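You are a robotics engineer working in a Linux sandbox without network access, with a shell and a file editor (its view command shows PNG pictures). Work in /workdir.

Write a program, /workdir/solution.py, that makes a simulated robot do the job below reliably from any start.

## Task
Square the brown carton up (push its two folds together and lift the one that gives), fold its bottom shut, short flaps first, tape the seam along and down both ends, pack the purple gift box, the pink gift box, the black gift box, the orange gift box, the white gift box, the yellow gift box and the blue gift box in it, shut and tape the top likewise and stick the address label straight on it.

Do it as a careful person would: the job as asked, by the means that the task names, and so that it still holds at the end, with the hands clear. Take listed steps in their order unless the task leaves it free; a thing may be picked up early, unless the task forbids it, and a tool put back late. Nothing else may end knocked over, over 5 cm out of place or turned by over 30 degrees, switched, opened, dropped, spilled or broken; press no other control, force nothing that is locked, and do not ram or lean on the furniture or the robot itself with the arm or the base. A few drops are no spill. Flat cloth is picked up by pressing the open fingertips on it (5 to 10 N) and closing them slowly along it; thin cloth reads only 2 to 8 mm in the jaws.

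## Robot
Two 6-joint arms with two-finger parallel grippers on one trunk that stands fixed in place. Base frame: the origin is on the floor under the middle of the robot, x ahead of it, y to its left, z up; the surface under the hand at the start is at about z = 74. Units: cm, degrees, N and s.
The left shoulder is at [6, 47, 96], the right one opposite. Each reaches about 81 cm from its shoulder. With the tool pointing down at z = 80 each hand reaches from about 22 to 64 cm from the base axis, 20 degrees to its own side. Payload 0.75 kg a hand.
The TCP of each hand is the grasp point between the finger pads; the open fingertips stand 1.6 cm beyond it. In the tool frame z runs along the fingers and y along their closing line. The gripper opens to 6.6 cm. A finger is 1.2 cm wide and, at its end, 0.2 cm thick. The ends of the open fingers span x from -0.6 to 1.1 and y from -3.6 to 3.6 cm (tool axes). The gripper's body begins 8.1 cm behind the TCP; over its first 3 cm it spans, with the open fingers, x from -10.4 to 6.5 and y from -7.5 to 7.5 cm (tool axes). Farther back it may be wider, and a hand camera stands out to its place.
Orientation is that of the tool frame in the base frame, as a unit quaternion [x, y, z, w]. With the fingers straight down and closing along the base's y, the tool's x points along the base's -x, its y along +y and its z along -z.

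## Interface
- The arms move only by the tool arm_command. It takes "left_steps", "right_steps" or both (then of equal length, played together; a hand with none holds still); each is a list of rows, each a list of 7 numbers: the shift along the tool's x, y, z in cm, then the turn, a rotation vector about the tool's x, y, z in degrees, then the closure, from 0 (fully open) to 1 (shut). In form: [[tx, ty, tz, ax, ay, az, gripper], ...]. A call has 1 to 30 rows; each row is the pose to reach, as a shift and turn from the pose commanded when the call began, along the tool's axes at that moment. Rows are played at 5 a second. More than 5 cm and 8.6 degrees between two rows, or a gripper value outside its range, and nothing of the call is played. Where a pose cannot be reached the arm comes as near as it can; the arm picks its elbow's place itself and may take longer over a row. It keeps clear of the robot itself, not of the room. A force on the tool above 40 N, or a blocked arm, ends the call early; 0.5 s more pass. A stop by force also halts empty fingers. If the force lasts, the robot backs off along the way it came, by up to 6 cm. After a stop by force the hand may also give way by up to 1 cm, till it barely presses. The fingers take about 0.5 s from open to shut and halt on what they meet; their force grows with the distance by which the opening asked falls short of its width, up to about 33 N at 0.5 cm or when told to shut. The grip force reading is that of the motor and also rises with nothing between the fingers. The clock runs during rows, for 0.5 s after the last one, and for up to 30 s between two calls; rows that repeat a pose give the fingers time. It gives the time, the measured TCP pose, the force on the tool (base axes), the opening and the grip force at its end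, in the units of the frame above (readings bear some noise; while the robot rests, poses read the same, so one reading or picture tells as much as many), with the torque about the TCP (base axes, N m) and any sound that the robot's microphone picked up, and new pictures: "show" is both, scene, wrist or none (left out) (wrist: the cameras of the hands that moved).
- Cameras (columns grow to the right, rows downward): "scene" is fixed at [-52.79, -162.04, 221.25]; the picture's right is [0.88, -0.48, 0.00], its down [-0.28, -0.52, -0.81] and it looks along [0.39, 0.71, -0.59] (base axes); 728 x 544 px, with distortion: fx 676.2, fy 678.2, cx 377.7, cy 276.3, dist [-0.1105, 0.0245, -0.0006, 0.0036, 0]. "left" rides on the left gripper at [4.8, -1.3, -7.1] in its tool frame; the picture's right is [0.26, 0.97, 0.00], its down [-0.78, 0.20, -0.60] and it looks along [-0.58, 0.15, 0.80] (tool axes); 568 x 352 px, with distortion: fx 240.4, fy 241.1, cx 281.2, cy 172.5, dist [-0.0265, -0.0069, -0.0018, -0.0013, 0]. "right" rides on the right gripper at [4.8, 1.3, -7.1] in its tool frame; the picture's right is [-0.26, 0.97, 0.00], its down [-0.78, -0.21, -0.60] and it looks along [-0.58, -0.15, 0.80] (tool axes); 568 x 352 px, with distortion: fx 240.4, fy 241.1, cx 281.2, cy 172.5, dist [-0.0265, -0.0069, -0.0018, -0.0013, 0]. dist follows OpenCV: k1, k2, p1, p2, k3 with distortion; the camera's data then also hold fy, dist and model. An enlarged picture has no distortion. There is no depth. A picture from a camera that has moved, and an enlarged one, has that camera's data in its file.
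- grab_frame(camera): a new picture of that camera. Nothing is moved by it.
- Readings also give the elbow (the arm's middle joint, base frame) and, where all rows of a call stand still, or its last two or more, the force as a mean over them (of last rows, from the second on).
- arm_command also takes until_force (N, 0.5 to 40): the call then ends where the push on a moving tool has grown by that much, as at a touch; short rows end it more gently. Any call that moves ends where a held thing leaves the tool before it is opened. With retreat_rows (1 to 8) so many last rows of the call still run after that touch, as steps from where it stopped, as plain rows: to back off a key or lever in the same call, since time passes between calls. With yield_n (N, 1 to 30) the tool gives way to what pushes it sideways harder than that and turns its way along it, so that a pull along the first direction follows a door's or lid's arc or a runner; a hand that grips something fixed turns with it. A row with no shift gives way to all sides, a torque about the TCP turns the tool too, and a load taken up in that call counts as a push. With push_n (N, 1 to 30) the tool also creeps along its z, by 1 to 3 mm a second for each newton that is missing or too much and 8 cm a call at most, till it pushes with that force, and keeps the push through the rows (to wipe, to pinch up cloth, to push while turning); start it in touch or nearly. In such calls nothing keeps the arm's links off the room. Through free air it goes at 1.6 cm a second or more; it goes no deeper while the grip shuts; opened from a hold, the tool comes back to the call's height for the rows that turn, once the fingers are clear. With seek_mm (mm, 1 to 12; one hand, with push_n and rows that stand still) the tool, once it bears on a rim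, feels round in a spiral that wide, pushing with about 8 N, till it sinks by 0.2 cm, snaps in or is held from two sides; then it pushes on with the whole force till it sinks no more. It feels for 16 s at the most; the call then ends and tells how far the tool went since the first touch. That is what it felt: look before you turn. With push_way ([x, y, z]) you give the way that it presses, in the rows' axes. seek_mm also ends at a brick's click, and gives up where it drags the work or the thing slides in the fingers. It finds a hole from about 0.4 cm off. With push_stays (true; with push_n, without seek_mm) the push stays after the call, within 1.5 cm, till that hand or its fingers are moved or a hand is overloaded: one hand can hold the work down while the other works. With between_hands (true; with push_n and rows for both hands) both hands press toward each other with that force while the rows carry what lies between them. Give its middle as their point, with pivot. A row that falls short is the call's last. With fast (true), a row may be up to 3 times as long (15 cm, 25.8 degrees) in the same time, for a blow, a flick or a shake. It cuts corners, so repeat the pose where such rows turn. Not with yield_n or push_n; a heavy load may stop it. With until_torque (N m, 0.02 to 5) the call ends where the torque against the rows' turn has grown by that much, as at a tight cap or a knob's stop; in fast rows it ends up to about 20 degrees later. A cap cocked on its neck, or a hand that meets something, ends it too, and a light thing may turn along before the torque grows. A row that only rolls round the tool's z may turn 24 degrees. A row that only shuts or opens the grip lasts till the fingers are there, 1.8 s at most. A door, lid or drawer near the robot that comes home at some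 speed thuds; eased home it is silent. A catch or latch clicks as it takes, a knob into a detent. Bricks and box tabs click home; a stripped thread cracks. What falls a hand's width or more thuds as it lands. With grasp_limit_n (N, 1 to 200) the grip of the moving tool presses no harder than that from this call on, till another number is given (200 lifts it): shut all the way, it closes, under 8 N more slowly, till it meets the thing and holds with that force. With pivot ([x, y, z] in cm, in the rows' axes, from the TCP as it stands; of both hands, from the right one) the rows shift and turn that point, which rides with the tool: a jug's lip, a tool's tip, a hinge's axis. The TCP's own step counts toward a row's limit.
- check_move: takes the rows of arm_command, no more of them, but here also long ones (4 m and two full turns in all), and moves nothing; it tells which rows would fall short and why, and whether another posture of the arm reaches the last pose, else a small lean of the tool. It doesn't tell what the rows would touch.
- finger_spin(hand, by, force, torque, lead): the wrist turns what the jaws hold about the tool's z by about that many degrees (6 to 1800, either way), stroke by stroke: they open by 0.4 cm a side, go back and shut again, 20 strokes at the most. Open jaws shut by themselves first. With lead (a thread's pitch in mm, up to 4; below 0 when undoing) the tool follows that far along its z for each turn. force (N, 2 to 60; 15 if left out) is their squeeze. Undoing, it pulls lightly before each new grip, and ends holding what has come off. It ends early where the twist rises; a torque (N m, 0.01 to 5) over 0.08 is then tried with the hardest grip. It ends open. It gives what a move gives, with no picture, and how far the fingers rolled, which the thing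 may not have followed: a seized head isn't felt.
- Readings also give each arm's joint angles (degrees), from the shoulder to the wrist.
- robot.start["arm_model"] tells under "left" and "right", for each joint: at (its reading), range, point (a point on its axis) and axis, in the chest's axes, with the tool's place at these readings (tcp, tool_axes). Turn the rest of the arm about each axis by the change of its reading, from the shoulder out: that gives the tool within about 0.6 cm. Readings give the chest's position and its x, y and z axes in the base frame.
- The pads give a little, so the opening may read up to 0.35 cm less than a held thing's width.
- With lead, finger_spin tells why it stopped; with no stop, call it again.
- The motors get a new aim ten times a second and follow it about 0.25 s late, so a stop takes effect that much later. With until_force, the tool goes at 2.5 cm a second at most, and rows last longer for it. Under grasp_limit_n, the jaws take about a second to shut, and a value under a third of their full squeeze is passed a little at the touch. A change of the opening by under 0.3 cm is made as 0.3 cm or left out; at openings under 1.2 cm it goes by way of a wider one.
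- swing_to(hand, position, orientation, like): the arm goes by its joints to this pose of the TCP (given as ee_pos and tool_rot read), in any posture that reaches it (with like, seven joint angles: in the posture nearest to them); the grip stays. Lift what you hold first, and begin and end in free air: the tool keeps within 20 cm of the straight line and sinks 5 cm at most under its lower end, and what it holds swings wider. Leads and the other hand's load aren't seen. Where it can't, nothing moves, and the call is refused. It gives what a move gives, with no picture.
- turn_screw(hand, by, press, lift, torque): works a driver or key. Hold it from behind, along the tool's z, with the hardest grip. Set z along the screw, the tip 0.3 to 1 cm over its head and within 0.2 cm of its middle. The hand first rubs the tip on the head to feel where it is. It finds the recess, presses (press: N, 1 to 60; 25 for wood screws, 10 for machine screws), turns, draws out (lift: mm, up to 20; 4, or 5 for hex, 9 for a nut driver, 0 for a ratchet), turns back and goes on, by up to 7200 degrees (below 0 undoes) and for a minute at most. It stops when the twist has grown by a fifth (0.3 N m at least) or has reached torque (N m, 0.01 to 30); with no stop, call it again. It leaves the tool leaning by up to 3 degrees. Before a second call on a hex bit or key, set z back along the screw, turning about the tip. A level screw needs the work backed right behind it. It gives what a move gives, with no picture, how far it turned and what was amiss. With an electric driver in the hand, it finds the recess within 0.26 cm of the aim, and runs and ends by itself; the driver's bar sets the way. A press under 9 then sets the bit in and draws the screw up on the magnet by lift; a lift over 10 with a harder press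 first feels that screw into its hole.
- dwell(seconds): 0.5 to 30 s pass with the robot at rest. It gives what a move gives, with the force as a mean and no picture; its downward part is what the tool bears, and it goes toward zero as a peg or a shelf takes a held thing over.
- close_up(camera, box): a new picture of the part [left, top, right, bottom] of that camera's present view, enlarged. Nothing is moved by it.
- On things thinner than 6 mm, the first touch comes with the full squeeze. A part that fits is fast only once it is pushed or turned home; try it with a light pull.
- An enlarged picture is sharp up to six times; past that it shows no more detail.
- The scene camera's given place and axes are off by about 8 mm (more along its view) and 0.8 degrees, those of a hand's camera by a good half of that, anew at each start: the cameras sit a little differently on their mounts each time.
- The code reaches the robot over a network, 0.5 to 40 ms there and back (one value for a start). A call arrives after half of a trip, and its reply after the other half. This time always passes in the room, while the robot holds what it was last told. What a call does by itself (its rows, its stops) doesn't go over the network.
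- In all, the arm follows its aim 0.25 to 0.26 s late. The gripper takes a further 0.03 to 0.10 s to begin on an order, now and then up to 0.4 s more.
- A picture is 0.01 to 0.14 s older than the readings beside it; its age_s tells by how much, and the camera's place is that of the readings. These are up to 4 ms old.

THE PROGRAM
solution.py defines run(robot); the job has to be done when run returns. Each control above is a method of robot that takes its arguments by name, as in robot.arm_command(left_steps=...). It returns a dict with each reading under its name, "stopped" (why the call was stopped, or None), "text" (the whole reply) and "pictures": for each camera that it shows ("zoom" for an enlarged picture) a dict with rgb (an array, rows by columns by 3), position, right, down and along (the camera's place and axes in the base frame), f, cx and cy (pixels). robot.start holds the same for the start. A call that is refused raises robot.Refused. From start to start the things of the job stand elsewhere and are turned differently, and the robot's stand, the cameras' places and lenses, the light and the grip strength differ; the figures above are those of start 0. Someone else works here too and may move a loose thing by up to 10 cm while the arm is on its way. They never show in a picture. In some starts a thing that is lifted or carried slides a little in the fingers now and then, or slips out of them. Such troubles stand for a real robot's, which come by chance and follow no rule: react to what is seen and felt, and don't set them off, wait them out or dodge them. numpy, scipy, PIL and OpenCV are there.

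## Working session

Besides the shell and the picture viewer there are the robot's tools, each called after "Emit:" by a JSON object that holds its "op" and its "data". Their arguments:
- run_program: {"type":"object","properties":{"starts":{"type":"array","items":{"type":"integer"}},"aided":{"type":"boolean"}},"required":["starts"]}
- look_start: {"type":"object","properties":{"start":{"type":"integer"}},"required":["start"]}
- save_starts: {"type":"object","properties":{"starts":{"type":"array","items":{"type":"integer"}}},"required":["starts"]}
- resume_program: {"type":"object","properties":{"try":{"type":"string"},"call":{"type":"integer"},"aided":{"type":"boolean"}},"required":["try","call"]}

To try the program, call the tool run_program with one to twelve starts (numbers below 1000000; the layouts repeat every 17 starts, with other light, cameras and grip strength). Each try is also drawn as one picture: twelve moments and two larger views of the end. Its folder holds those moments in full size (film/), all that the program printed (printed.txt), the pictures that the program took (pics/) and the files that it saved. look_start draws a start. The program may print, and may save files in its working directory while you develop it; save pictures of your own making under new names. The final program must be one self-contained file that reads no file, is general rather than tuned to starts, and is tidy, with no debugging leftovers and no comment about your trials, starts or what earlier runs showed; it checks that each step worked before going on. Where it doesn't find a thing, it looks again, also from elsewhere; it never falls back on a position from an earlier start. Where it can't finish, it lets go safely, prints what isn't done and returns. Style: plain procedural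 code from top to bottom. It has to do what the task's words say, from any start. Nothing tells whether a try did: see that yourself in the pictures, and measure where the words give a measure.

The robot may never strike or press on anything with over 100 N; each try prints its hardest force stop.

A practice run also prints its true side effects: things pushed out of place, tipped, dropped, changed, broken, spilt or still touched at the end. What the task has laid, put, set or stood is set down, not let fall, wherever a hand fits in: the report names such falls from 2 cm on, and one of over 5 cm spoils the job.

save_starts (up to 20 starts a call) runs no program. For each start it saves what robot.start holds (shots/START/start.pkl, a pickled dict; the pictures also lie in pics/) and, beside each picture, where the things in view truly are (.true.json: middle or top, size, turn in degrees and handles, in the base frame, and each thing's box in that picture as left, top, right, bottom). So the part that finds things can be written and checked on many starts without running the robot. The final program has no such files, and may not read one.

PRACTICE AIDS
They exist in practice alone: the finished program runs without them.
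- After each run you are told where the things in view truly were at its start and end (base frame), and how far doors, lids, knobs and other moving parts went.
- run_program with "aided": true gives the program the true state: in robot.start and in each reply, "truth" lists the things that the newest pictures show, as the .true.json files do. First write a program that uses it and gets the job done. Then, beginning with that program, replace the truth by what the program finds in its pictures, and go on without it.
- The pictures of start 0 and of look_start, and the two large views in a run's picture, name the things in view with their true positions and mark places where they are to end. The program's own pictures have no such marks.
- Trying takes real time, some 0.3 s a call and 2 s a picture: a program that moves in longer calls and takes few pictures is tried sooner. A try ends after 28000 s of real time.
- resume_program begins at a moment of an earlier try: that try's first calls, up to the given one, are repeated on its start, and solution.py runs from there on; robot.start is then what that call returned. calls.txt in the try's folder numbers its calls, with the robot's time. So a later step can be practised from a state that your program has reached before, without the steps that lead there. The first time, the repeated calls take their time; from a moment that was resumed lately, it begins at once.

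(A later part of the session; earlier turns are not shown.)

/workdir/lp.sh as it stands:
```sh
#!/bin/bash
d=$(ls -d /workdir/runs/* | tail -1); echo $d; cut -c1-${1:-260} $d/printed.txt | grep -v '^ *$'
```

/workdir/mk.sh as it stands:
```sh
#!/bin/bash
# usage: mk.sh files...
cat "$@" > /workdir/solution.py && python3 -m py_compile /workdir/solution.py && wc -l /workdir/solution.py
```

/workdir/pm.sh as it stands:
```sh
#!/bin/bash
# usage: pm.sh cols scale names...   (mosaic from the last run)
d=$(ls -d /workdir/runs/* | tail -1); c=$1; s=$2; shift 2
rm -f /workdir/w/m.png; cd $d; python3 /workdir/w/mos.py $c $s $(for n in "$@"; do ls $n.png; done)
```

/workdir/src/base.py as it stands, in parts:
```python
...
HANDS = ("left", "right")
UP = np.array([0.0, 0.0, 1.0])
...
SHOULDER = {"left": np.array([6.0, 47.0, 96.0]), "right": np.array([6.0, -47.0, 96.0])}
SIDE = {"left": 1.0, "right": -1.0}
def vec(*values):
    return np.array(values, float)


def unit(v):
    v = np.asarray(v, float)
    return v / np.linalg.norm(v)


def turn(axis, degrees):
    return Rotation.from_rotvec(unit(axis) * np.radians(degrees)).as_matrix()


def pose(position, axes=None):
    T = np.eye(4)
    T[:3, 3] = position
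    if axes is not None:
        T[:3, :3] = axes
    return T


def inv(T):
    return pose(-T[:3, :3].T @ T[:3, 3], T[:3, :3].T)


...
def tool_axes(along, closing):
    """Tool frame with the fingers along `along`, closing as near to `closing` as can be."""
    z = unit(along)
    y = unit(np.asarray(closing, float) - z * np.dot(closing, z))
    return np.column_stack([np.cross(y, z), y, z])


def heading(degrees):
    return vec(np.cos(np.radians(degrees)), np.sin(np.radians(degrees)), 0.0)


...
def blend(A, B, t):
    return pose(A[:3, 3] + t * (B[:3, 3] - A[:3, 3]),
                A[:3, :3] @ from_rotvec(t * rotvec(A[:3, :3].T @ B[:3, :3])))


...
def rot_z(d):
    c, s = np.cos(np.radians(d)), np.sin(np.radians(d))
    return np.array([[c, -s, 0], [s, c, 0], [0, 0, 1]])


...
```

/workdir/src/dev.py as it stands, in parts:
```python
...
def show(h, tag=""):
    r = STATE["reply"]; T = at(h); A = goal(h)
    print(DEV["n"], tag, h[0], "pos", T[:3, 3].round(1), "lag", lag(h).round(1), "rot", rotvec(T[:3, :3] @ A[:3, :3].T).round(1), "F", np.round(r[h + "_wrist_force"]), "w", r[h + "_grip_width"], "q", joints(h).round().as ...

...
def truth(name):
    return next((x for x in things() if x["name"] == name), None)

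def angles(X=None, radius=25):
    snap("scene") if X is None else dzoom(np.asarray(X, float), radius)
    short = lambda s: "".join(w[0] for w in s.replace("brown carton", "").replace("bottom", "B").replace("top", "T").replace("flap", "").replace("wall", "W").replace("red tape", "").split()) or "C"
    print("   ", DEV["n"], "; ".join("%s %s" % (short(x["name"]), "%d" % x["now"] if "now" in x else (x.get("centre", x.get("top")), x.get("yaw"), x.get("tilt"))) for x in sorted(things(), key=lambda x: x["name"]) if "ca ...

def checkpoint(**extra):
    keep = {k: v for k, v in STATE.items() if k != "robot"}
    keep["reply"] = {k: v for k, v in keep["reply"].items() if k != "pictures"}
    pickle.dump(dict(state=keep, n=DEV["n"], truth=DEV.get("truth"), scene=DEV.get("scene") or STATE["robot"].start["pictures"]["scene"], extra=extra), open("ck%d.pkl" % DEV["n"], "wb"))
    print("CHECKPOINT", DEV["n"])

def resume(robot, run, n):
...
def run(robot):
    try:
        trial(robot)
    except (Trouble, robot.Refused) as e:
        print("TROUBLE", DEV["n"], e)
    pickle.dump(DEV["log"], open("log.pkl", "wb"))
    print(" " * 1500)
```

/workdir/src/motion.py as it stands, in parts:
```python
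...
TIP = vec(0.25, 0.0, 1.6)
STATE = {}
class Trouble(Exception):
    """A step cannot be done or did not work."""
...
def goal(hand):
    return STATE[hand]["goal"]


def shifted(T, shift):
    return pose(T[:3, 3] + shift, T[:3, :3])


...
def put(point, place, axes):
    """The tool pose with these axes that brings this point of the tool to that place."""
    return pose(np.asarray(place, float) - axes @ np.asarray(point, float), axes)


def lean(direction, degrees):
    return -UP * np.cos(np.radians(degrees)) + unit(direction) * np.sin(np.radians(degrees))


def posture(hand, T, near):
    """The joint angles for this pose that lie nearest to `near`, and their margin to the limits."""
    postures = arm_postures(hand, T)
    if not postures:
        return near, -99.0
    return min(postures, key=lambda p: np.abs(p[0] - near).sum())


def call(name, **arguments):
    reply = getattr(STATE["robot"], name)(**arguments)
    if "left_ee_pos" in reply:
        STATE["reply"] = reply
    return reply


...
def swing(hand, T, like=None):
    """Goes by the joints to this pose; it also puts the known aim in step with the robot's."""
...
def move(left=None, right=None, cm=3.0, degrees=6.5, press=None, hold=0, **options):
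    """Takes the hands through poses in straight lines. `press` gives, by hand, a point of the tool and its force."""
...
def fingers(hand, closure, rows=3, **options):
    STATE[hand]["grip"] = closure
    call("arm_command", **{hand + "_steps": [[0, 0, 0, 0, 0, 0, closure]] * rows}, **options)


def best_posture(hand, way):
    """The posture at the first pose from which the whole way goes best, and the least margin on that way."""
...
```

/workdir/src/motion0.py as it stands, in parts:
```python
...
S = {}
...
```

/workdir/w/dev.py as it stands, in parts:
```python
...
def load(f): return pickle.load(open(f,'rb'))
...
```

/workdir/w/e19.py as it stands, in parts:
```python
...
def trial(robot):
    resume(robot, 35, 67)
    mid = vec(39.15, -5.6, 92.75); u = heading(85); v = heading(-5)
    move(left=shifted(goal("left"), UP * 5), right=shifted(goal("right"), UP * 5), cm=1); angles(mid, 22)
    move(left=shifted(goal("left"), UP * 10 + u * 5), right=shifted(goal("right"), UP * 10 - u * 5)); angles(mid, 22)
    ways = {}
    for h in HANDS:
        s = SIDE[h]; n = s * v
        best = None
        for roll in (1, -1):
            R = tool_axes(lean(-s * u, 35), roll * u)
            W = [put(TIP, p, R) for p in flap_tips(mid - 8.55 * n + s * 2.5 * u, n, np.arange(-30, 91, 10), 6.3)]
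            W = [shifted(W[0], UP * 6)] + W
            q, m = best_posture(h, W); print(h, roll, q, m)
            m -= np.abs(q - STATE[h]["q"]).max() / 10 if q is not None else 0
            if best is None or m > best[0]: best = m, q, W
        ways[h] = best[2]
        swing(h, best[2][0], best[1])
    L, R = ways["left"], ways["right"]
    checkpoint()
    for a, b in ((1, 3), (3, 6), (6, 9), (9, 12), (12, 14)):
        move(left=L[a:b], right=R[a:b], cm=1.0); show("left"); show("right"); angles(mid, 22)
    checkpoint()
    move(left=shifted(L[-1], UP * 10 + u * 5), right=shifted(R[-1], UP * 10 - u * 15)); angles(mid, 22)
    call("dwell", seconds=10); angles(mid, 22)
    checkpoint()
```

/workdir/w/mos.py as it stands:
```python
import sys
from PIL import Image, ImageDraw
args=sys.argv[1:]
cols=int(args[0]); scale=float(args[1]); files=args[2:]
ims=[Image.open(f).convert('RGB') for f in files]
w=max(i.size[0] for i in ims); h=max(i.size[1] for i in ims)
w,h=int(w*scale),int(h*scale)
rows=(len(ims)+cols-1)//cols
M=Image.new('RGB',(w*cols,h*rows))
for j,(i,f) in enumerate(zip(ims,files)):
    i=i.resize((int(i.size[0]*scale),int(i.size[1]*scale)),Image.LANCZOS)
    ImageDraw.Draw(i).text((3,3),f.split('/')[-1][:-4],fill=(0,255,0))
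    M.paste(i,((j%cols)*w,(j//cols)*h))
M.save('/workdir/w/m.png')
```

```bash
cd /workdir && python3 w/mos.py 2 0.9 runs/002_start13/sheet_a.png runs/002_start13/sheet_b.png runs/002_start13/sheet_c.png runs/002_start13/sheet_d.png; cat > w/e21.py <<'EOF'

def flap_tips(hinge, n, angles_, r):
    return [hinge + r * (UP * np.cos(a) + n * np.sin(a)) + 0.5 * (UP * np.sin(a) - n * np.cos(a)) for a in np.radians(angles_)]

def trial(robot):
    resume(robot, 37, 70)
    mid = vec(38.8, -5.5, 92.9); u = heading(85); v = heading(-5)
    ways = {}
    for h in HANDS:
        s = SIDE[h]; n = -s * v
        best = None
        for roll in (1, -1):
            if h == "left":
                R = tool_axes(lean(-u, 30), roll * v)
                tip = vec(0.25, -3.3 * np.sign(R[:, 1] @ n), 1.6)
            else:
                R = tool_axes(lean(u, 35), roll * u); tip = TIP
            A = np.arange(-30, 91, 10)
            W = [put(tip, p, R) for p in flap_tips(mid - 8.55 * n + s * 2.5 * u, n, A, 5.3 if h == "left" else 6.0)]
            W = [shifted(W[0], UP * 8)] + W
            q, m = best_posture(h, W); print(h, roll, q, m)
            m -= np.abs(q - STATE[h]["q"]).max() / 10 if q is not None else 0
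            if best is None or m > best[0]: best = m, q, W
        ways[h] = best[2]
        STATE[h]["grip"] = 0.0 if h == "left" else 1.0
        swing(h, best[2][0], best[1])
    L, R = ways["left"], ways["right"]
    L = L[:1] * 4 + L[1:]; R = R + R[-1:] * 3
    for a, b in ((1, 5), (5, 9), (9, 12), (12, 14), (14, 17)):
        move(left=L[a:b], right=R[a:b], cm=1.0); show("left"); show("right"); angles(mid, 22)
    checkpoint()
    move(right=shifted(R[-1], UP * 10 - u * 15)); angles(mid, 22)
    checkpoint()
    move(left=shifted(L[-1], UP * 10)); angles(mid, 22)
    call("dwell", seconds=10); angles(mid, 22)
    checkpoint()
EOF
./mk.sh src/base.py src/motion.py src/dev.py w/e21.py
```

```text
419 /workdir/solution.py
```

View /workdir/w/m.png

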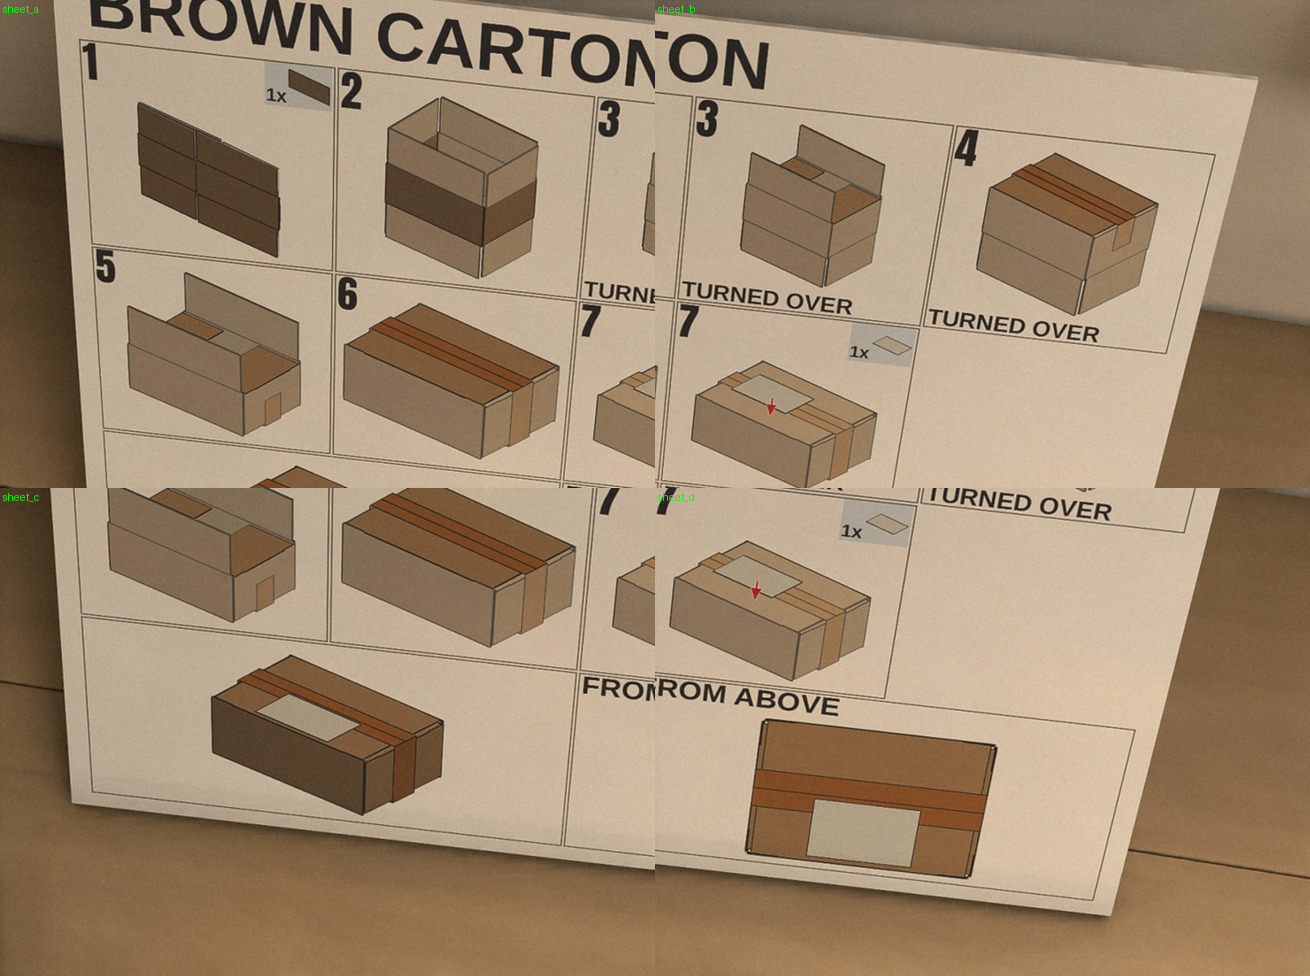

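Emit:
{"op": "resume_program", "data": {"try": "037_start14", "call": 70, "aided": true}}

```text
start 14: the program ran to its end; ended at 106 s after 0 calls; force stops 0; side effects: none; picture: runs/039_start14/film.png
truly, at the start (base frame, cm): brown carton middle [45.9, 2.7, 74.2], turned -89.0 degrees; purple gift box middle [57.8, 40.5, 75.9], turned -136.0 degrees; brown carton inside top [41.4, 2.6, 82.8], turned -89.0 degrees; pink gift box middle [43.4, 30.6, 75.9], turned -79.0 degrees; black gift box middle [35.3, 38.9, 75.9], turned 1.0 degrees; orange gift box middle [43.5, 44.0, 75.9], turned 94.0 degrees; white gift box middle [33.1, -46.1, 75.9], turned 173.0 degrees; yellow gift box middle [46.2, -47.7, 75.9], turned 86.0 degrees; blue gift box middle [57.9, -45.5, 75.9], turned 121.0 degrees; address label middle [62.5, 25.3, 81.5], turned -79.0 degrees; brown carton left bottom flap middle [36.9, 6.1, 74.9], turned to 0.0 degrees (shut 90.0, open 0.0); brown carton back bottom flap middle [36.8, -14.4, 75.2], turned to 0.0 degrees (shut 90.0, open 0.0); brown carton left wall middle [45.9, 6.2, 74.9], turned to 2.0 degrees (shut 90.0, open 0.0); brown carton right bottom flap middle [37.2, -17.9, 74.5], turned to -0.0 degrees (shut 90.0, open 0.0); brown carton front bottom flap middle [36.5, 2.5, 74.2], turned to 0.0 degrees (shut 90.0, open 0.0); brown carton back wall middle [46.2, -14.3, 75.2], turned to 178.0 degrees (shut 90.0, open 0.0)
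truly, at the end (base frame, cm): brown carton middle [30.2, -4.4, 87.6], turned -95.0 degrees; purple gift box middle [57.8, 40.5, 75.9], turned -136.0 degrees; brown carton inside top [38.8, -5.2, 92.1], turned -95.0 degrees; pink gift box middle [43.4, 30.6, 75.9], turned -79.0 degrees; black gift box middle [35.3, 38.9, 75.9], turned 1.0 degrees; orange gift box middle [43.5, 44.0, 75.9], turned 94.0 degrees; white gift box middle [33.1, -46.1, 75.9], turned 173.0 degrees; yellow gift box middle [46.2, -47.7, 75.9], turned 86.0 degrees; blue gift box middle [57.8, -46.2, 75.9], turned 118.0 degrees; address label middle [62.5, 25.3, 81.5], turned -79.0 degrees; brown carton left bottom flap middle [39.4, 2.3, 92.1], turned to 92.3 degrees (shut 90.0, open 0.0); brown carton right bottom flap middle [38.2, -13.4, 92.1], turned to 93.5 degrees (shut 90.0, open 0.0); brown carton back bottom flap middle [47.5, -6.7, 97.0], turned to -1.5 degrees (shut 90.0, open 0.0); brown carton front bottom flap middle [30.1, -4.4, 97.0], turned to -1.5 degrees (shut 90.0, open 0.0); brown carton left wall middle [39.9, 6.6, 87.6], turned to 87.7 degrees (shut 90.0, open 0.0); brown carton right wall middle [37.6, -17.6, 87.6], turned to 87.7 degrees (shut 90.0, open 0.0)
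truly, parts that move: brown carton left bottom flap turns from 90 (shut) to 0 (open) degrees: 0 at the start, 0 to 164.6 on the way, 92.3 at the end; brown carton back bottom flap turns from 90 (shut) to 0 (open) degrees: 0 at the start, -1.5 to 0 on the way, -1.5 at the end; brown carton left wall turns from 90 (shut) to 0 (open) degrees: 2 at the start, 2 to 87.7 on the way, 87.7 at the end; brown carton right bottom flap turns from 90 (shut) to 0 (open) degrees: -0 at the start, -0.5 to 160.3 on the way, 93.5 at the end; brown carton front bottom flap turns from 90 (shut) to 0 (open) degrees: 0 at the start, -1.5 to 1.1 on the way, -1.5 at the end; brown carton back wall turns from 90 (shut) to 0 (open) degrees: 178 at the start, 92.3 to 178 on the way, 92.4 at the end; brown carton right wall turns from 90 (shut) to 0 (open) degrees: 85.7 at the start, 85.7 to 87.7 on the way, 87.7 at the end; brown carton left top flap turns from 90 (shut) to 0 (open) degrees: -0 at the start, -0 to -0 on the way, -0 at the end
left 1 None -99.0
left -1 None -99.0
TROUBLE 70 the left hand cannot reach [ 47.  -3. 107.]
```

```bash
cd /workdir && python3 - <<'EOF'
s=open('w/e21.py').read()
s=s.replace("n = -s * v","n = s * v").replace("lean(-u, 30), roll * v","lean(-u, 42), roll * v").replace("lean(u, 35), roll * u","lean(u, 42), roll * u").replace("UP * 8)] + W","UP * 6)] + W")
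open('w/e21.py','w').write(s)
EOF
./mk.sh src/base.py src/motion.py src/dev.py w/e21.py
cat > w/dry.py <<'EOF'
"""Dry run of solution.py against an ideal robot (kinematics only)."""
import sys, os, pickle, numpy as np
sys.path.insert(0, "/workdir"); os.makedirs("/tmp/dry", exist_ok=True); os.chdir("/tmp/dry")
import solution as S
from scipy.spatial.transform import Rotation
class R:
    class Refused(Exception): pass
    def __init__(s, start):
        s.start = pickle.load(open("/workdir/shots/%d/start.pkl" % start, "rb"))
    def __getattr__(s, name):
        def f(**k):
            r = dict(S.STATE["reply"]); r["stopped"] = None; r["pictures"] = {"scene": s.start["pictures"]["scene"]}
            return r
        return f
S.at = lambda h: S.STATE[h]["goal"] if h in S.STATE and "goal" in S.STATE[h] else S.pose(S.STATE["reply"][h + "_ee_pos"], Rotation.from_quat(S.STATE["reply"][h + "_tool_rot"]).as_matrix())
S.joints = lambda h: S.STATE[h]["q"] if h in S.STATE else np.delete(S.STATE["reply"][h + "_joint angles"], 2)
S.angles = lambda *a, **k: None
S.snap = lambda *a, **k: None
S.run(R(int(sys.argv[1]) if len(sys.argv) > 1 else 14))
EOF
python3 w/dry.py | grep -v '^ *$'
```

```text
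419 /workdir/solution.py
left 1 [ 53.49  15.7   81.61  33.37  53.74 -54.61] 35.607311487664326
left -1 [ 53.16  15.24  82.92  33.87  53.2  124.46] 35.648892417544836
right 1 [28.42 28.25 61.19 36.79 68.82 26.48] 34.71618559864099
right -1 [  28.74   27.24   62.84 -143.16  -68.11   26.34] 31.844003909778962
73  l pos [30.8 -1.  98.3] lag [0. 0. 0.] rot [0. 0. 0.] F [ 3. -3. -0.] w 0.0 q [ 53  18  91  39  45 116]
73  r pos [ 47.8  -9.9 100.1] lag [0. 0. 0.] rot [0. 0. 0.] F [ 2.  2. -0.] w 0.0 q [30 24 78 40 58 20]
74  l pos [34.3 -1.3 99.2] lag [0. 0. 0.] rot [0. 0. 0.] F [ 3. -3. -0.] w 0.0 q [ 50  22  83  38  50 116]
74  r pos [43.8 -9.5 99. ] lag [0. 0. 0.] rot [0. 0. 0.] F [ 2.  2. -0.] w 0.0 q [33 18 88 42 52 18]
75  l pos [36.9 -1.6 98.3] lag [0. 0. 0.] rot [0. 0. 0.] F [ 3. -3. -0.] w 0.0 q [ 48  26  78  39  52 115]
75  r pos [41.8 -9.3 96.6] lag [0. 0. 0.] rot [0. 0. 0.] F [ 2.  2. -0.] w 0.0 q [35 17 95 44 47 15]
76  l pos [38.2 -1.7 97. ] lag [0. 0. 0.] rot [0. 0. 0.] F [ 3. -3. -0.] w 0.0 q [ 47  29  76  40  52 113]
76  r pos [41.3 -9.3 94.6] lag [0. 0. 0.] rot [0. 0. 0.] F [ 2.  2. -0.] w 0.0 q [36 18 98 47 44 11]
77  l pos [39.2 -1.8 94.4] lag [0. 0. 0.] rot [0. 0. 0.] F [ 3. -3. -0.] w 0.0 q [ 46  32  76  41  50 110]
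77  r pos [41.3 -9.3 94.6] lag [0. 0. 0.] rot [0. 0. 0.] F [ 2.  2. -0.] w 0.0 q [36 18 98 47 44 11]
CHECKPOINT 77
CHECKPOINT 78
CHECKPOINT 80
```

Emit:
{"op": "resume_program", "data": {"try": "037_start14", "call": 70, "aided": true}}

```text
start 14: the program ran to its end; ended at 135 s after 18 calls; force stops 0; side effects: none; picture: runs/040_start14/film.png
truly, at the start (base frame, cm): brown carton middle [45.9, 2.7, 74.2], turned -89.0 degrees; purple gift box middle [57.8, 40.5, 75.9], turned -136.0 degrees; brown carton inside top [41.4, 2.6, 82.8], turned -89.0 degrees; pink gift box middle [43.4, 30.6, 75.9], turned -79.0 degrees; black gift box middle [35.3, 38.9, 75.9], turned 1.0 degrees; orange gift box middle [43.5, 44.0, 75.9], turned 94.0 degrees; white gift box middle [33.1, -46.1, 75.9], turned 173.0 degrees; yellow gift box middle [46.2, -47.7, 75.9], turned 86.0 degrees; blue gift box middle [57.9, -45.5, 75.9], turned 121.0 degrees; address label middle [62.5, 25.3, 81.5], turned -79.0 degrees; brown carton left bottom flap middle [36.9, 6.1, 74.9], turned to 0.0 degrees (shut 90.0, open 0.0); brown carton back bottom flap middle [36.8, -14.4, 75.2], turned to 0.0 degrees (shut 90.0, open 0.0); brown carton left wall middle [45.9, 6.2, 74.9], turned to 2.0 degrees (shut 90.0, open 0.0); brown carton right bottom flap middle [37.2, -17.9, 74.5], turned to -0.0 degrees (shut 90.0, open 0.0); brown carton front bottom flap middle [36.5, 2.5, 74.2], turned to 0.0 degrees (shut 90.0, open 0.0); brown carton back wall middle [46.2, -14.3, 75.2], turned to 178.0 degrees (shut 90.0, open 0.0)
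truly, at the end (base frame, cm): brown carton middle [35.0, -4.3, 87.6], turned -116.0 degrees; purple gift box middle [57.8, 40.5, 75.9], turned -136.0 degrees; brown carton inside top [42.8, -8.2, 92.1], turned -116.0 degrees; pink gift box middle [43.4, 30.6, 75.9], turned -79.0 degrees; black gift box middle [35.3, 38.9, 75.9], turned 1.0 degrees; orange gift box middle [43.5, 44.0, 75.9], turned 94.0 degrees; white gift box middle [33.1, -46.1, 75.9], turned 173.0 degrees; yellow gift box middle [46.2, -47.7, 75.9], turned 86.0 degrees; blue gift box middle [57.8, -46.2, 75.9], turned 118.0 degrees; address label middle [62.5, 25.3, 81.5], turned -79.0 degrees; brown carton front bottom flap middle [35.0, -4.4, 97.0], turned to 1.0 degrees (shut 90.0, open 0.0); brown carton left bottom flap middle [46.0, -1.3, 92.5], turned to 88.3 degrees (shut 90.0, open 0.0); brown carton right bottom flap middle [39.3, -15.6, 92.4], turned to 88.6 degrees (shut 90.0, open 0.0); brown carton back bottom flap middle [47.6, -11.2, 95.8], turned to 44.1 degrees (shut 90.0, open 0.0); brown carton right wall middle [37.2, -19.4, 87.6], turned to 88.0 degrees (shut 90.0, open 0.0); brown carton left wall middle [48.1, 2.5, 87.6], turned to 88.0 degrees (shut 90.0, open 0.0)
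truly, parts that move: brown carton left bottom flap turns from 90 (shut) to 0 (open) degrees: 0 at the start, 0 to 92.3 on the way, 88.3 at the end; brown carton back bottom flap turns from 90 (shut) to 0 (open) degrees: 0 at the start, -1.5 to 83.9 on the way, 44.1 at the end; brown carton left wall turns from 90 (shut) to 0 (open) degrees: 2 at the start, 2 to 91.7 on the way, 88 at the end; brown carton right bottom flap turns from 90 (shut) to 0 (open) degrees: -0 at the start, -0 to 93.5 on the way, 88.6 at the end; brown carton front bottom flap turns from 90 (shut) to 0 (open) degrees: 0 at the start, -1.5 to 11.5 on the way, 1 at the end; brown carton back wall turns from 90 (shut) to 0 (open) degrees: 178 at the start, 88.1 to 178 on the way, 92.3 at the end; brown carton right wall turns from 90 (shut) to 0 (open) degrees: 87.7 at the start, 87.7 to 91.9 on the way, 88 at the end
2 113]
79  r pos [41.8 -9.6 95.1] lag [ 0.5 -0.2  0.5] rot [ 0.4 -0.5 -0.7] F [4. 1. 5.] w 0.0 q [35 18 98 47 44 12]
    80 C ([32.8, -4.2, 87.6], -115.0, 90); bB 83; bW 88; fB 8; i ([40.6, -7.9, 92.1], -115.0, None); lB 89; rB 89; rW 91
81  l pos [38.5 -2.6 97.6] lag [-0.7 -0.9  3.2] rot [-2.7 -1.5 -1. ] F [-5.  2. 20.] w 6.59 q [ 47  29  75  42  50 110]
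81  r pos [41.6 -9.5 94.9] lag [ 0.4 -0.2  0.4] rot [ 0.4 -0.5 -0.5] F [ 2. -0.  5.] w 0.0 q [35 18 98 47 44 11]
    82 C ([33.8, -4.6, 87.6], -112.0, 90); bB 83; bW 91; fB 11; i ([41.8, -7.9, 92.1], -112.0, None); lB 89; rB 89; rW 88
CHECKPOINT 82
    84 C ([34.0, -4.6, 87.6], -112.0, 90); bB 44; bW 92; fB 11; i ([42.1, -7.9, 92.1], -112.0, None); lB 89; lW 87; rB 89
CHECKPOINT 84
    86 C ([35.0, -4.3, 87.6], -116.0, 90); bB 44; fB 1; i ([42.8, -8.2, 92.1], -116.0, None); lB 88; lW 88; rB 88; rW 88
    88 C ([35.0, -4.3, 87.6], -116.0, 90); bB 44; fB 1; i ([42.8, -8.2, 92.1], -116.0, None); lB 88; lW 88; rB 88; rW 88
CHECKPOINT 88
```

```bash
cd /workdir && ./pm.sh 3 0.55 'z*'
```

```text
(no output)
```

View /workdir/w/m.png

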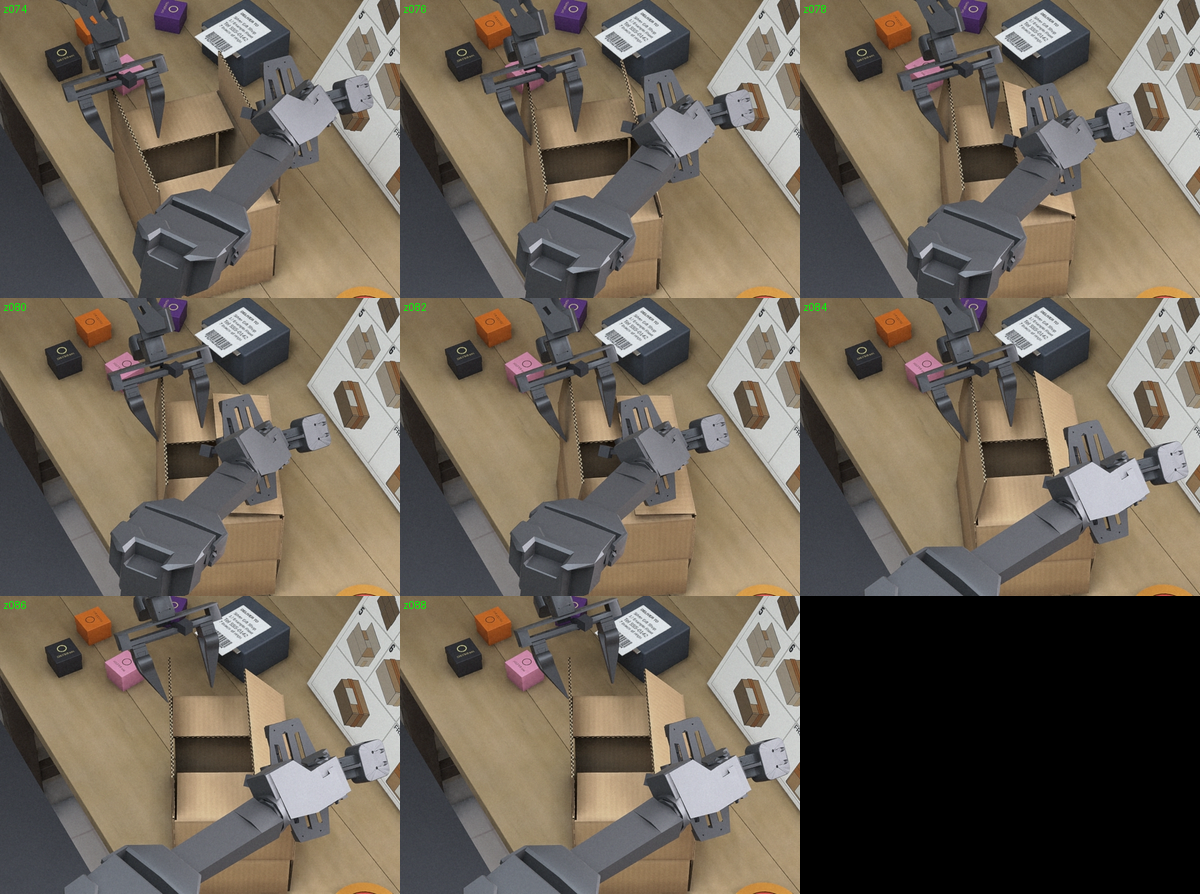

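```bash
cd /workdir
cat > w/e21.py <<'EOF'

def flap_tips(hinge, n, angles_, r):
    return [hinge + r * (UP * np.cos(a) + n * np.sin(a)) + 0.5 * (UP * np.sin(a) - n * np.cos(a)) for a in np.radians(angles_)]

def trial(robot):
    resume(robot, 37, 70)
    mid = vec(38.8, -5.5, 92.9); u = heading(85); v = heading(-5)
    ways = {}
    for h in HANDS:
        s = SIDE[h]; n = s * v
        best = None
        for roll in (1, -1):
            R = tool_axes(lean(-s * u, 42), roll * (v if h == "left" else u))
            A = np.arange(-30, 111, 10)
            W = [put(TIP, p, R) for p in flap_tips(mid - 8.55 * n, n, A, 6.0)]
            W = [shifted(W[0], UP * 6)] + W
            q, m = best_posture(h, W); print(h, roll, q, m)
            m -= np.abs(q - STATE[h]["q"]).max() / 10 if q is not None else 0
            if best is None or m > best[0]: best = m, q, W
        ways[h] = best[2]
        swing(h, best[2][0], best[1])
    L, R = ways["left"], ways["right"]
    for a, b in ((1, 7), (7, 11), (11, 14), (14, 16)):
        move(left=L[a:b], right=R[a:b], cm=1.0); show("left"); show("right"); angles(mid, 22)
    checkpoint()
    move(left=[shifted(L[13], UP * 4 - v * 1), shifted(L[13], UP * 8 + u * 6)], right=R[14]); fingers("left", 0); angles(mid, 22)
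    H = lambda a, b, c: put(TIP, mid + a * u + b * v + c * UP, L[0][:3, :3])
    move(left=H(6, -1.5, 7.5)); move(left=[H(6, -1.5, 4), H(6, 0, -0.5)], cm=1); show("left"); angles(mid, 22)
    move(right=shifted(R[-1], UP * 12 - u * 15)); angles(mid, 22); show("left")
    checkpoint()
EOF
./mk.sh src/base.py src/motion.py src/dev.py w/e21.py; python3 w/dry.py | grep -v '^ *$' | grep -i -E "troub|CHECK|^left|^right"
```

```text
413 /workdir/solution.py
left 1 [ 59.31  14.91  81.58  29.97  51.39 -47.89] 35.403506171000885
left -1 [ 59.02  14.4   82.97  30.49  50.78 131.23] 35.44441783605035
right 1 [30.77 31.89 55.09 35.44 69.42 30.06] 33.822973314937556
right -1 [  31.1    30.82   56.91 -144.51  -68.62   29.89] 30.491509455391963
CHECKPOINT 76
CHECKPOINT 81
```

Emit:
{"op": "resume_program", "data": {"try": "037_start14", "call": 70, "aided": true}}

```text
start 14: the program ran to its end; ended at 128 s after 18 calls; force stops 0; side effects: none; picture: runs/041_start14/film.png
truly, at the start (base frame, cm): brown carton middle [45.9, 2.7, 74.2], turned -89.0 degrees; purple gift box middle [57.8, 40.5, 75.9], turned -136.0 degrees; brown carton inside top [41.4, 2.6, 82.8], turned -89.0 degrees; pink gift box middle [43.4, 30.6, 75.9], turned -79.0 degrees; black gift box middle [35.3, 38.9, 75.9], turned 1.0 degrees; orange gift box middle [43.5, 44.0, 75.9], turned 94.0 degrees; white gift box middle [33.1, -46.1, 75.9], turned 173.0 degrees; yellow gift box middle [46.2, -47.7, 75.9], turned 86.0 degrees; blue gift box middle [57.9, -45.5, 75.9], turned 121.0 degrees; address label middle [62.5, 25.3, 81.5], turned -79.0 degrees; brown carton left bottom flap middle [36.9, 6.1, 74.9], turned to 0.0 degrees (shut 90.0, open 0.0); brown carton back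 bottom flap middle [36.8, -14.4, 75.2], turned to 0.0 degrees (shut 90.0, open 0.0); brown carton left wall middle [45.9, 6.2, 74.9], turned to 2.0 degrees (shut 90.0, open 0.0); brown carton right bottom flap middle [37.2, -17.9, 74.5], turned to -0.0 degrees (shut 90.0, open 0.0); brown carton front bottom flap middle [36.5, 2.5, 74.2], turned to 0.0 degrees (shut 90.0, open 0.0); brown carton back wall middle [46.2, -14.3, 75.2], turned to 178.0 degrees (shut 90.0, open 0.0)
truly, at the end (base frame, cm): brown carton middle [37.8, -7.0, 87.6], turned -128.0 degrees; purple gift box middle [57.8, 40.5, 75.9], turned -136.0 degrees; brown carton inside top [44.7, -12.3, 92.1], turned -128.0 degrees; pink gift box middle [43.4, 30.6, 75.9], turned -79.0 degrees; black gift box middle [35.3, 38.9, 75.9], turned 1.0 degrees; orange gift box middle [43.5, 44.0, 75.9], turned 94.0 degrees; white gift box middle [33.1, -46.1, 75.9], turned 173.0 degrees; yellow gift box middle [46.2, -47.7, 75.9], turned 86.0 degrees; blue gift box middle [57.8, -46.2, 75.9], turned 118.0 degrees; address label middle [62.5, 25.3, 81.5], turned -79.0 degrees; brown carton front bottom flap middle [38.2, -7.3, 97.0], turned to 6.9 degrees (shut 90.0, open 0.0); brown carton right bottom flap middle [39.8, -18.9, 92.4], turned to 88.9 degrees (shut 90.0, open 0.0); brown carton left bottom flap middle [49.2, -6.2, 92.5], turned to 88.3 degrees (shut 90.0, open 0.0); brown carton back bottom flap middle [48.8, -16.3, 95.9], turned to 42.3 degrees (shut 90.0, open 0.0); brown carton left wall middle [51.9, -2.9, 87.6], turned to 87.7 degrees (shut 90.0, open 0.0); brown carton front top flap middle [37.7, -6.9, 78.3], turned to -1.2 degrees (shut 90.0, open 0.0)
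truly, parts that move: brown carton left bottom flap turns from 90 (shut) to 0 (open) degrees: 0 at the start, 0 to 92.3 on the way, 88.3 at the end; brown carton back bottom flap turns from 90 (shut) to 0 (open) degrees: 0 at the start, -1.5 to 78.3 on the way, 42.3 at the end; brown carton left wall turns from 90 (shut) to 0 (open) degrees: 2 at the start, 2 to 92.1 on the way, 87.7 at the end; brown carton right bottom flap turns from 90 (shut) to 0 (open) degrees: -0 at the start, -0 to 93.5 on the way, 88.9 at the end; brown carton front bottom flap turns from 90 (shut) to 0 (open) degrees: 0 at the start, -1.5 to 26 on the way, 6.9 at the end; brown carton back wall turns from 90 (shut) to 0 (open) degrees: 178 at the start, 87.9 to 178 on the way, 87.9 at the end; brown carton right wall turns from 90 (shut) to 0 (open) degrees: 87.7 at the start, 87.7 to 92.1 on the way, 92.1 at the end; brown carton front top flap turns from 90 (shut) to 0 (open) degrees: -1.2 at the start, -1.2 to -1.2 on the way, -1.2 at the end
rB 88; rW 91
79  l pos [36.7 -4.7 96.8] lag [ 0.6 -0.8  4.5] rot [-4.2 -5.3 -2. ] F [ 4. -4. 31.] w 0.0 q [ 50  29  77  43  44 107]
79  r pos [42.3 -6.9 94.1] lag [ 0.6 -0.   1.6] rot [ 1.5 -0.2 -1.7] F [ 4.  0. 14.] w 0.0 q [37 22 94 48 42 13]
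    80 C ([37.0, -4.2, 87.5], -117.0, 90); bB 77; bW 89; fB 8; i ([44.8, -8.1, 92.0], -117.0, None); lB 89; rB 88; rW 91
CHECKPOINT 80
    83 C ([36.7, -3.8, 87.6], -119.0, 90); bB 77; bW 88; fB 8; i ([44.3, -8.0, 92.1], -119.0, None); lB 89; rB 88; rW 91
85  l pos [39.2  1.7 93.8] lag [-0.2 -0.1  0.4] rot [-0.2 -0.2 -0.7] F [-2.  1.  6.] w 6.56 q [ 43  28  84  45  49 102]
    86 C ([39.0, -4.6, 87.6], -131.0, 90); bB 75; fB 4; i ([45.6, -10.2, 92.1], -131.0, None); lB 89; lW 92; rB 88; rW 92
    88 C ([37.8, -7.0, 87.6], -128.0, 90); bB 42; fB 6; fT -1; i ([44.7, -12.3, 92.1], -128.0, None); lB 88; lW 87; rB 88
88  l pos [39.3  1.8 93.4] lag [-0.1  0.  -0.1] rot [ 0.1  0.1 -0.5] F [-1.  1.  2.] w 6.59 q [ 43  28  84  45  49 102]
CHECKPOINT 88
```

```bash
cd /workdir && ./lp.sh 200; ./pm.sh 4 0.42 'z*'
```

```text
/workdir/runs/041_start14
left 1 [ 59.31  14.91  81.58  29.97  51.39 -47.89] 35.403506171000885
left -1 [ 59.02  14.4   82.97  30.49  50.78 131.23] 35.44441783605035
right 1 [30.77 31.89 55.09 35.44 69.42 30.06] 33.822973314937556
right -1 [  31.1    30.82   56.91 -144.51  -68.62   29.89] 30.491509455391963
73  l pos [31.1 -3.9 99.6] lag [-0.9 -0.2 -0.2] rot [ 0.3  0.7 -0.5] F [-10.   8.  -2.] w 0.0 q [ 55  22  81  36  49 122]
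73  r pos [ 46.9  -8.  100.1] lag [ 1.1 -0.8  0.2] rot [ 0.1 -0.7 -1.3] F [12.  2.  2.] w 0.0 q [33 24 78 39 55 23]
    74 C ([30.2, -3.8, 87.8], -106.0, 91); bB 13; bW 88; fB 16; i ([38.5, -6.3, 92.2], -106.0, None); lB 88; rB 86; rW 91
75  l pos [34.4 -4.5 98.2] lag [-1.  -0.6  0.9] rot [-0.8  0.  -1.1] F [-10.   5.   4.] w 0.0 q [ 52  27  76  38  50 117]
75  r pos [43.  -7.1 98.4] lag [ 0.4 -0.2  0.9] rot [ 0.7 -0.6 -0.5] F [7. 4. 4.] w 0.0 q [37 20 88 42 48 20]
    76 C ([32.7, -4.4, 87.6], -106.0, 91); bB 58; bW 89; fB 26; i ([41.1, -6.8, 92.0], -106.0, None); lB 88; lW 90; rB 87
77  l pos [36.2 -4.5 96.8] lag [-0.1 -0.5  2.4] rot [-2.3 -3.2 -1.7] F [-2.  1. 18.] w 0.0 q [ 50  29  76  40  47 111]
77  r pos [41.6 -6.8 95.1] lag [0.1 0.1 0.5] rot [ 0.6 -1.   0.6] F [2. 0. 6.] w 0.0 q [38 21 93 45 44 14]
    78 C ([36.5, -3.9, 87.6], -117.0, 90); bB 69; bW 89; fB 10; i ([44.2, -7.8, 92.1], -117.0, None); lB 89; rB 88; rW 91
79  l pos [36.7 -4.7 96.8] lag [ 0.6 -0.8  4.5] rot [-4.2 -5.3 -2. ] F [ 4. -4. 31.] w 0.0 q [ 50  29  77  43  44 107]
79  r pos [42.3 -6.9 94.1] lag [ 0.6 -0.   1.6] rot [ 1.5 -0.2 -1.7] F [ 4.  0. 14.] w 0.0 q [37 22 94 48 42 13]
    80 C ([37.0, -4.2, 87.5], -117.0, 90); bB 77; bW 89; fB 8; i ([44.8, -8.1, 92.0], -117.0, None); lB 89; rB 88; rW 91
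CHECKPOINT 80
    83 C ([36.7, -3.8, 87.6], -119.0, 90); bB 77; bW 88; fB 8; i ([44.3, -8.0, 92.1], -119.0, None); lB 89; rB 88; rW 91
85  l pos [39.2  1.7 93.8] lag [-0.2 -0.1  0.4] rot [-0.2 -0.2 -0.7] F [-2.  1.  6.] w 6.56 q [ 43  28  84  45  49 102]
    86 C ([39.0, -4.6, 87.6], -131.0, 90); bB 75; fB 4; i ([45.6, -10.2, 92.1], -131.0, None); lB 89; lW 92; rB 88; rW 92
    88 C ([37.8, -7.0, 87.6], -128.0, 90); bB 42; fB 6; fT -1; i ([44.7, -12.3, 92.1], -128.0, None); lB 88; lW 87; rB 88
88  l pos [39.3  1.8 93.4] lag [-0.1  0.  -0.1] rot [ 0.1  0.1 -0.5] F [-1.  1.  2.] w 6.59 q [ 43  28  84  45  49 102]
CHECKPOINT 88
```

View /workdir/w/m.png

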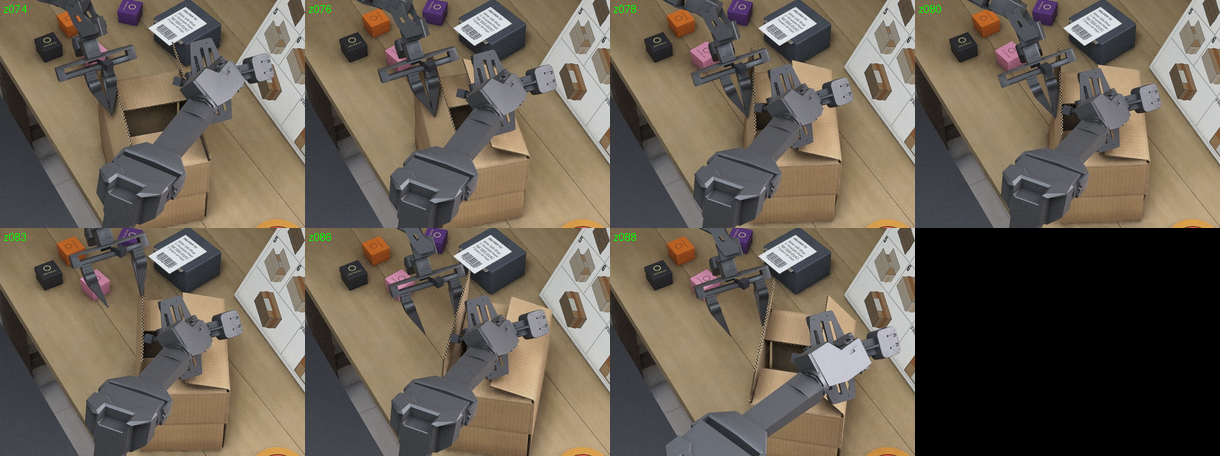

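```bash
cd /workdir
cat > w/fl.py <<'EOF'

def choose(hand, ways, enough=20):
    """The first of these ways that the arm follows with room to spare, else the best; with its first posture."""
    best = None, None, -3.0
    for way in ways:
        q, margin = best_posture(hand, way)
        if margin > best[2]:
            best = way, q, margin
        if margin >= enough:
            break
    if best[0] is None:
        raise Trouble("the %s hand cannot reach" % hand)
    print("   choose", hand, best[1].round(), round(best[2]))
    return best[:2]

def flap_tips(hinge, n, angles_, r):
    return [hinge + r * (UP * np.cos(a) + n * np.sin(a)) + 0.5 * (UP * np.sin(a) - n * np.cos(a)) for a in np.radians(angles_)]

def carton_now():
    t = truth("brown carton inside"); c = truth("brown carton")
    return vec(*t["top"][:2], 92.9), heading(t["yaw"] + 180), heading(t["yaw"] + 90)
EOF
cat > w/e22.py <<'EOF'

def trial(robot):
    resume(robot, 37, 70)
    mid = vec(38.8, -5.5, 92.9); u = heading(85); v = heading(-5)
    C0 = pose(mid, rot_z(85)); C1 = pose(vec(37, -5, 92.9), rot_z(135))
    def pinch(roll):
        G = pose(mid - 8.6 * v + 6.5 * UP, tool_axes(lean(u, 35), roll * v))
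        return [shifted(G, 7 * UP), G] + [blend(C0, C1, t) @ inv(C0) @ G for t in (0.33, 0.66, 1)]
    way, q = choose("right", [pinch(r) for r in (1, -1)])
    move(left=shifted(goal("left"), u * 12))
    STATE["right"]["grip"] = 0.0
    swing("right", way[0], q); move(right=way[1]); fingers("right", 1, 5); move(right=way[2:], cm=1.5, degrees=3); fingers("right", 0.5)
    move(right=shifted(way[-1], 8 * UP)); fingers("right", 1); angles(mid, 22)
    mid, u, v = carton_now()
    checkpoint()
    ways = {}
    A = np.arange(-20, 111, 10)
    for h in HANDS:
        s = SIDE[h]; n = -s * v
        toward = np.sign((SHOULDER[h] - mid) @ u) * u
        def fold(side, roll):
            R = tool_axes(unit(lean(n, 33) - toward * np.tan(np.radians(side))), turn(UP, roll) @ u)
            W = [put(TIP, p, R) for p in flap_tips(mid - 8.55 * n, n, A, 6.0)]
            return [shifted(W[0], UP * 6)] + W
        ways[h], q = choose(h, [fold(side, roll) for side in (0, 15, 25) for roll in (0, 180)])
        swing(h, ways[h][0], q)
    L, R = ways["left"], ways["right"]
    for a, b in ((1, 6), (6, 10), (10, 13), (13, 15)):
        move(left=L[a:b], right=R[a:b], cm=1.0); show("left"); show("right"); angles(mid, 22)
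    checkpoint()
    move(left=shifted(L[12], UP * 10 + v * 3), right=shifted(R[12], UP * 10 - v * 3)); angles(mid, 22)
    checkpoint()
EOF
./mk.sh src/base.py src/motion.py src/dev.py w/fl.py w/e22.py
sed -i 's/^S.angles = .*/S.angles = lambda *a, **k: None\nif len(sys.argv) > 2: exec(sys.argv[2])/' w/dry.py
python3 w/dry.py 14 'S.carton_now=lambda:(S.vec(37,-5,92.9),S.heading(135),S.heading(45))' | grep -v '^ *$' | grep -i -E "troub|CHECK|choose"
```

```text
436 /workdir/solution.py
   choose right [ 53.   5.  90.  21.  56. 141.] 31
CHECKPOINT 78
   choose left [37. 30. 57. 35. 72. 85.] 34
   choose right [ 60. -11. 108. -10.  51.  19.] 34
CHECKPOINT 84
CHECKPOINT 85
```

Emit:
{"op": "resume_program", "data": {"try": "037_start14", "call": 70, "aided": true}}

```text
start 14: the program ran to its end; ended at 137 s after 21 calls; force stops 0; side effects: none; picture: runs/042_start14/film.png
truly, at the start (base frame, cm): brown carton middle [45.9, 2.7, 74.2], turned -89.0 degrees; purple gift box middle [57.8, 40.5, 75.9], turned -136.0 degrees; brown carton inside top [41.4, 2.6, 82.8], turned -89.0 degrees; pink gift box middle [43.4, 30.6, 75.9], turned -79.0 degrees; black gift box middle [35.3, 38.9, 75.9], turned 1.0 degrees; orange gift box middle [43.5, 44.0, 75.9], turned 94.0 degrees; white gift box middle [33.1, -46.1, 75.9], turned 173.0 degrees; yellow gift box middle [46.2, -47.7, 75.9], turned 86.0 degrees; blue gift box middle [57.9, -45.5, 75.9], turned 121.0 degrees; address label middle [62.5, 25.3, 81.5], turned -79.0 degrees; brown carton left bottom flap middle [36.9, 6.1, 74.9], turned to 0.0 degrees (shut 90.0, open 0.0); brown carton back bottom flap middle [36.8, -14.4, 75.2], turned to 0.0 degrees (shut 90.0, open 0.0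); brown carton left wall middle [45.9, 6.2, 74.9], turned to 2.0 degrees (shut 90.0, open 0.0); brown carton right bottom flap middle [37.2, -17.9, 74.5], turned to -0.0 degrees (shut 90.0, open 0.0); brown carton front bottom flap middle [36.5, 2.5, 74.2], turned to 0.0 degrees (shut 90.0, open 0.0); brown carton back wall middle [46.2, -14.3, 75.2], turned to 178.0 degrees (shut 90.0, open 0.0)
truly, at the end (base frame, cm): brown carton middle [30.4, -11.1, 87.6], turned -49.0 degrees; purple gift box middle [57.8, 40.5, 75.9], turned -136.0 degrees; pink gift box middle [43.4, 30.6, 75.9], turned -79.0 degrees; black gift box middle [35.3, 38.9, 75.9], turned 1.0 degrees; orange gift box middle [43.5, 44.0, 75.9], turned 94.0 degrees; white gift box middle [33.1, -46.1, 75.9], turned 173.0 degrees; yellow gift box middle [46.2, -47.7, 75.9], turned 86.0 degrees; blue gift box middle [57.8, -46.2, 75.9], turned 118.0 degrees; address label middle [62.5, 25.3, 81.5], turned -79.0 degrees; brown carton back bottom flap middle [41.1, -1.8, 95.6], turned to 47.4 degrees (shut 90.0, open 0.0); brown carton front bottom flap middle [32.8, -9.0, 95.7], turned to 46.9 degrees (shut 90.0, open 0.0); brown carton left bottom flap middle [31.8, 0.6, 92.5], turned to 88.2 degrees (shut 90.0, open 0.0); brown carton right bottom flap middle [42.1, -11.4, 92.5], turned to 87.3 degrees (shut 90.0, open 0.0); brown carton back wall middle [43.5, 0.3, 87.6], turned to 89.8 degrees (shut 90.0, open 0.0); brown carton left wall middle [29.0, 3.8, 87.6], turned to 90.2 degrees (shut 90.0, open 0.0); brown carton right wall middle [44.9, -14.6, 87.6], turned to 90.2 degrees (shut 90.0, open 0.0)
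truly, parts that move: brown carton left bottom flap turns from 90 (shut) to 0 (open) degrees: 0 at the start, 0 to 92.3 on the way, 88.2 at the end; brown carton back bottom flap turns from 90 (shut) to 0 (open) degrees: 0 at the start, -1.5 to 90.3 on the way, 47.4 at the end; brown carton left wall turns from 90 (shut) to 0 (open) degrees: 2 at the start, 2 to 90.2 on the way, 90.2 at the end; brown carton right bottom flap turns from 90 (shut) to 0 (open) degrees: -0 at the start, -0 to 93.5 on the way, 87.3 at the end; brown carton front bottom flap turns from 90 (shut) to 0 (open) degrees: 0 at the start, -1.5 to 90.3 on the way, 46.9 at the end; brown carton back wall turns from 90 (shut) to 0 (open) degrees: 178 at the start, 89.8 to 178 on the way, 89.8 at the end; brown carton right wall turns from 90 (shut) to 0 (open) degrees: 87.7 at the start, 87.7 to 90.2 on the way, 90.2 at the end
 w 0.0 q [ 58   7 104 -14  38  24]
    85 C ([30.5, -11.0, 87.6], -49.0, 90); bB 51; bW 90; fB 55; i ([37.1, -5.3, 92.1], -49.0, None); lB 88; lW 89; rB 88
86  l pos [40.4 -1.5 95.4] lag [1.1 0.5 0.9] rot [-0.8 -1.   1. ] F [4. 3. 9.] w 0.0 q [45 33 72 39 53 77]
86  r pos [34.8 -7.  95.3] lag [-0.   0.   0.4] rot [ 0.3 -0.1  0.1] F [-2. -1.  7.] w 0.0 q [ 58  10 104 -15  34  26]
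    87 C ([30.5, -11.0, 87.6], -49.0, 90); bB 85; bW 91; fB 82; i ([37.0, -5.4, 92.1], -49.0, None); lB 89; lW 89; rB 89
88  l pos [40.5 -1.7 94.9] lag [1.  0.1 2.6] rot [-2.3 -1.6  0.9] F [ 4.  7. 21.] w 0.0 q [45 33 74 42 51 74]
88  r pos [35.  -6.9 94.4] lag [0.4 0.4 1.6] rot [ 1.5 -1.2  0.2] F [-2. -3. 19.] w 0.0 q [ 58  11 106 -17  30  28]
    89 C ([30.6, -10.9, 87.6], -49.0, 90); bB 90; bW 91; fB 90; i ([37.2, -5.3, 92.1], -49.0, None); lB 90; lW 89; rB 90
CHECKPOINT 89
    91 C ([30.4, -11.1, 87.6], -49.0, 90); bB 47; bW 89; fB 46; i ([37.0, -5.4, 92.1], -49.0, None); lB 88; lW 90; rB 87
CHECKPOINT 91
```

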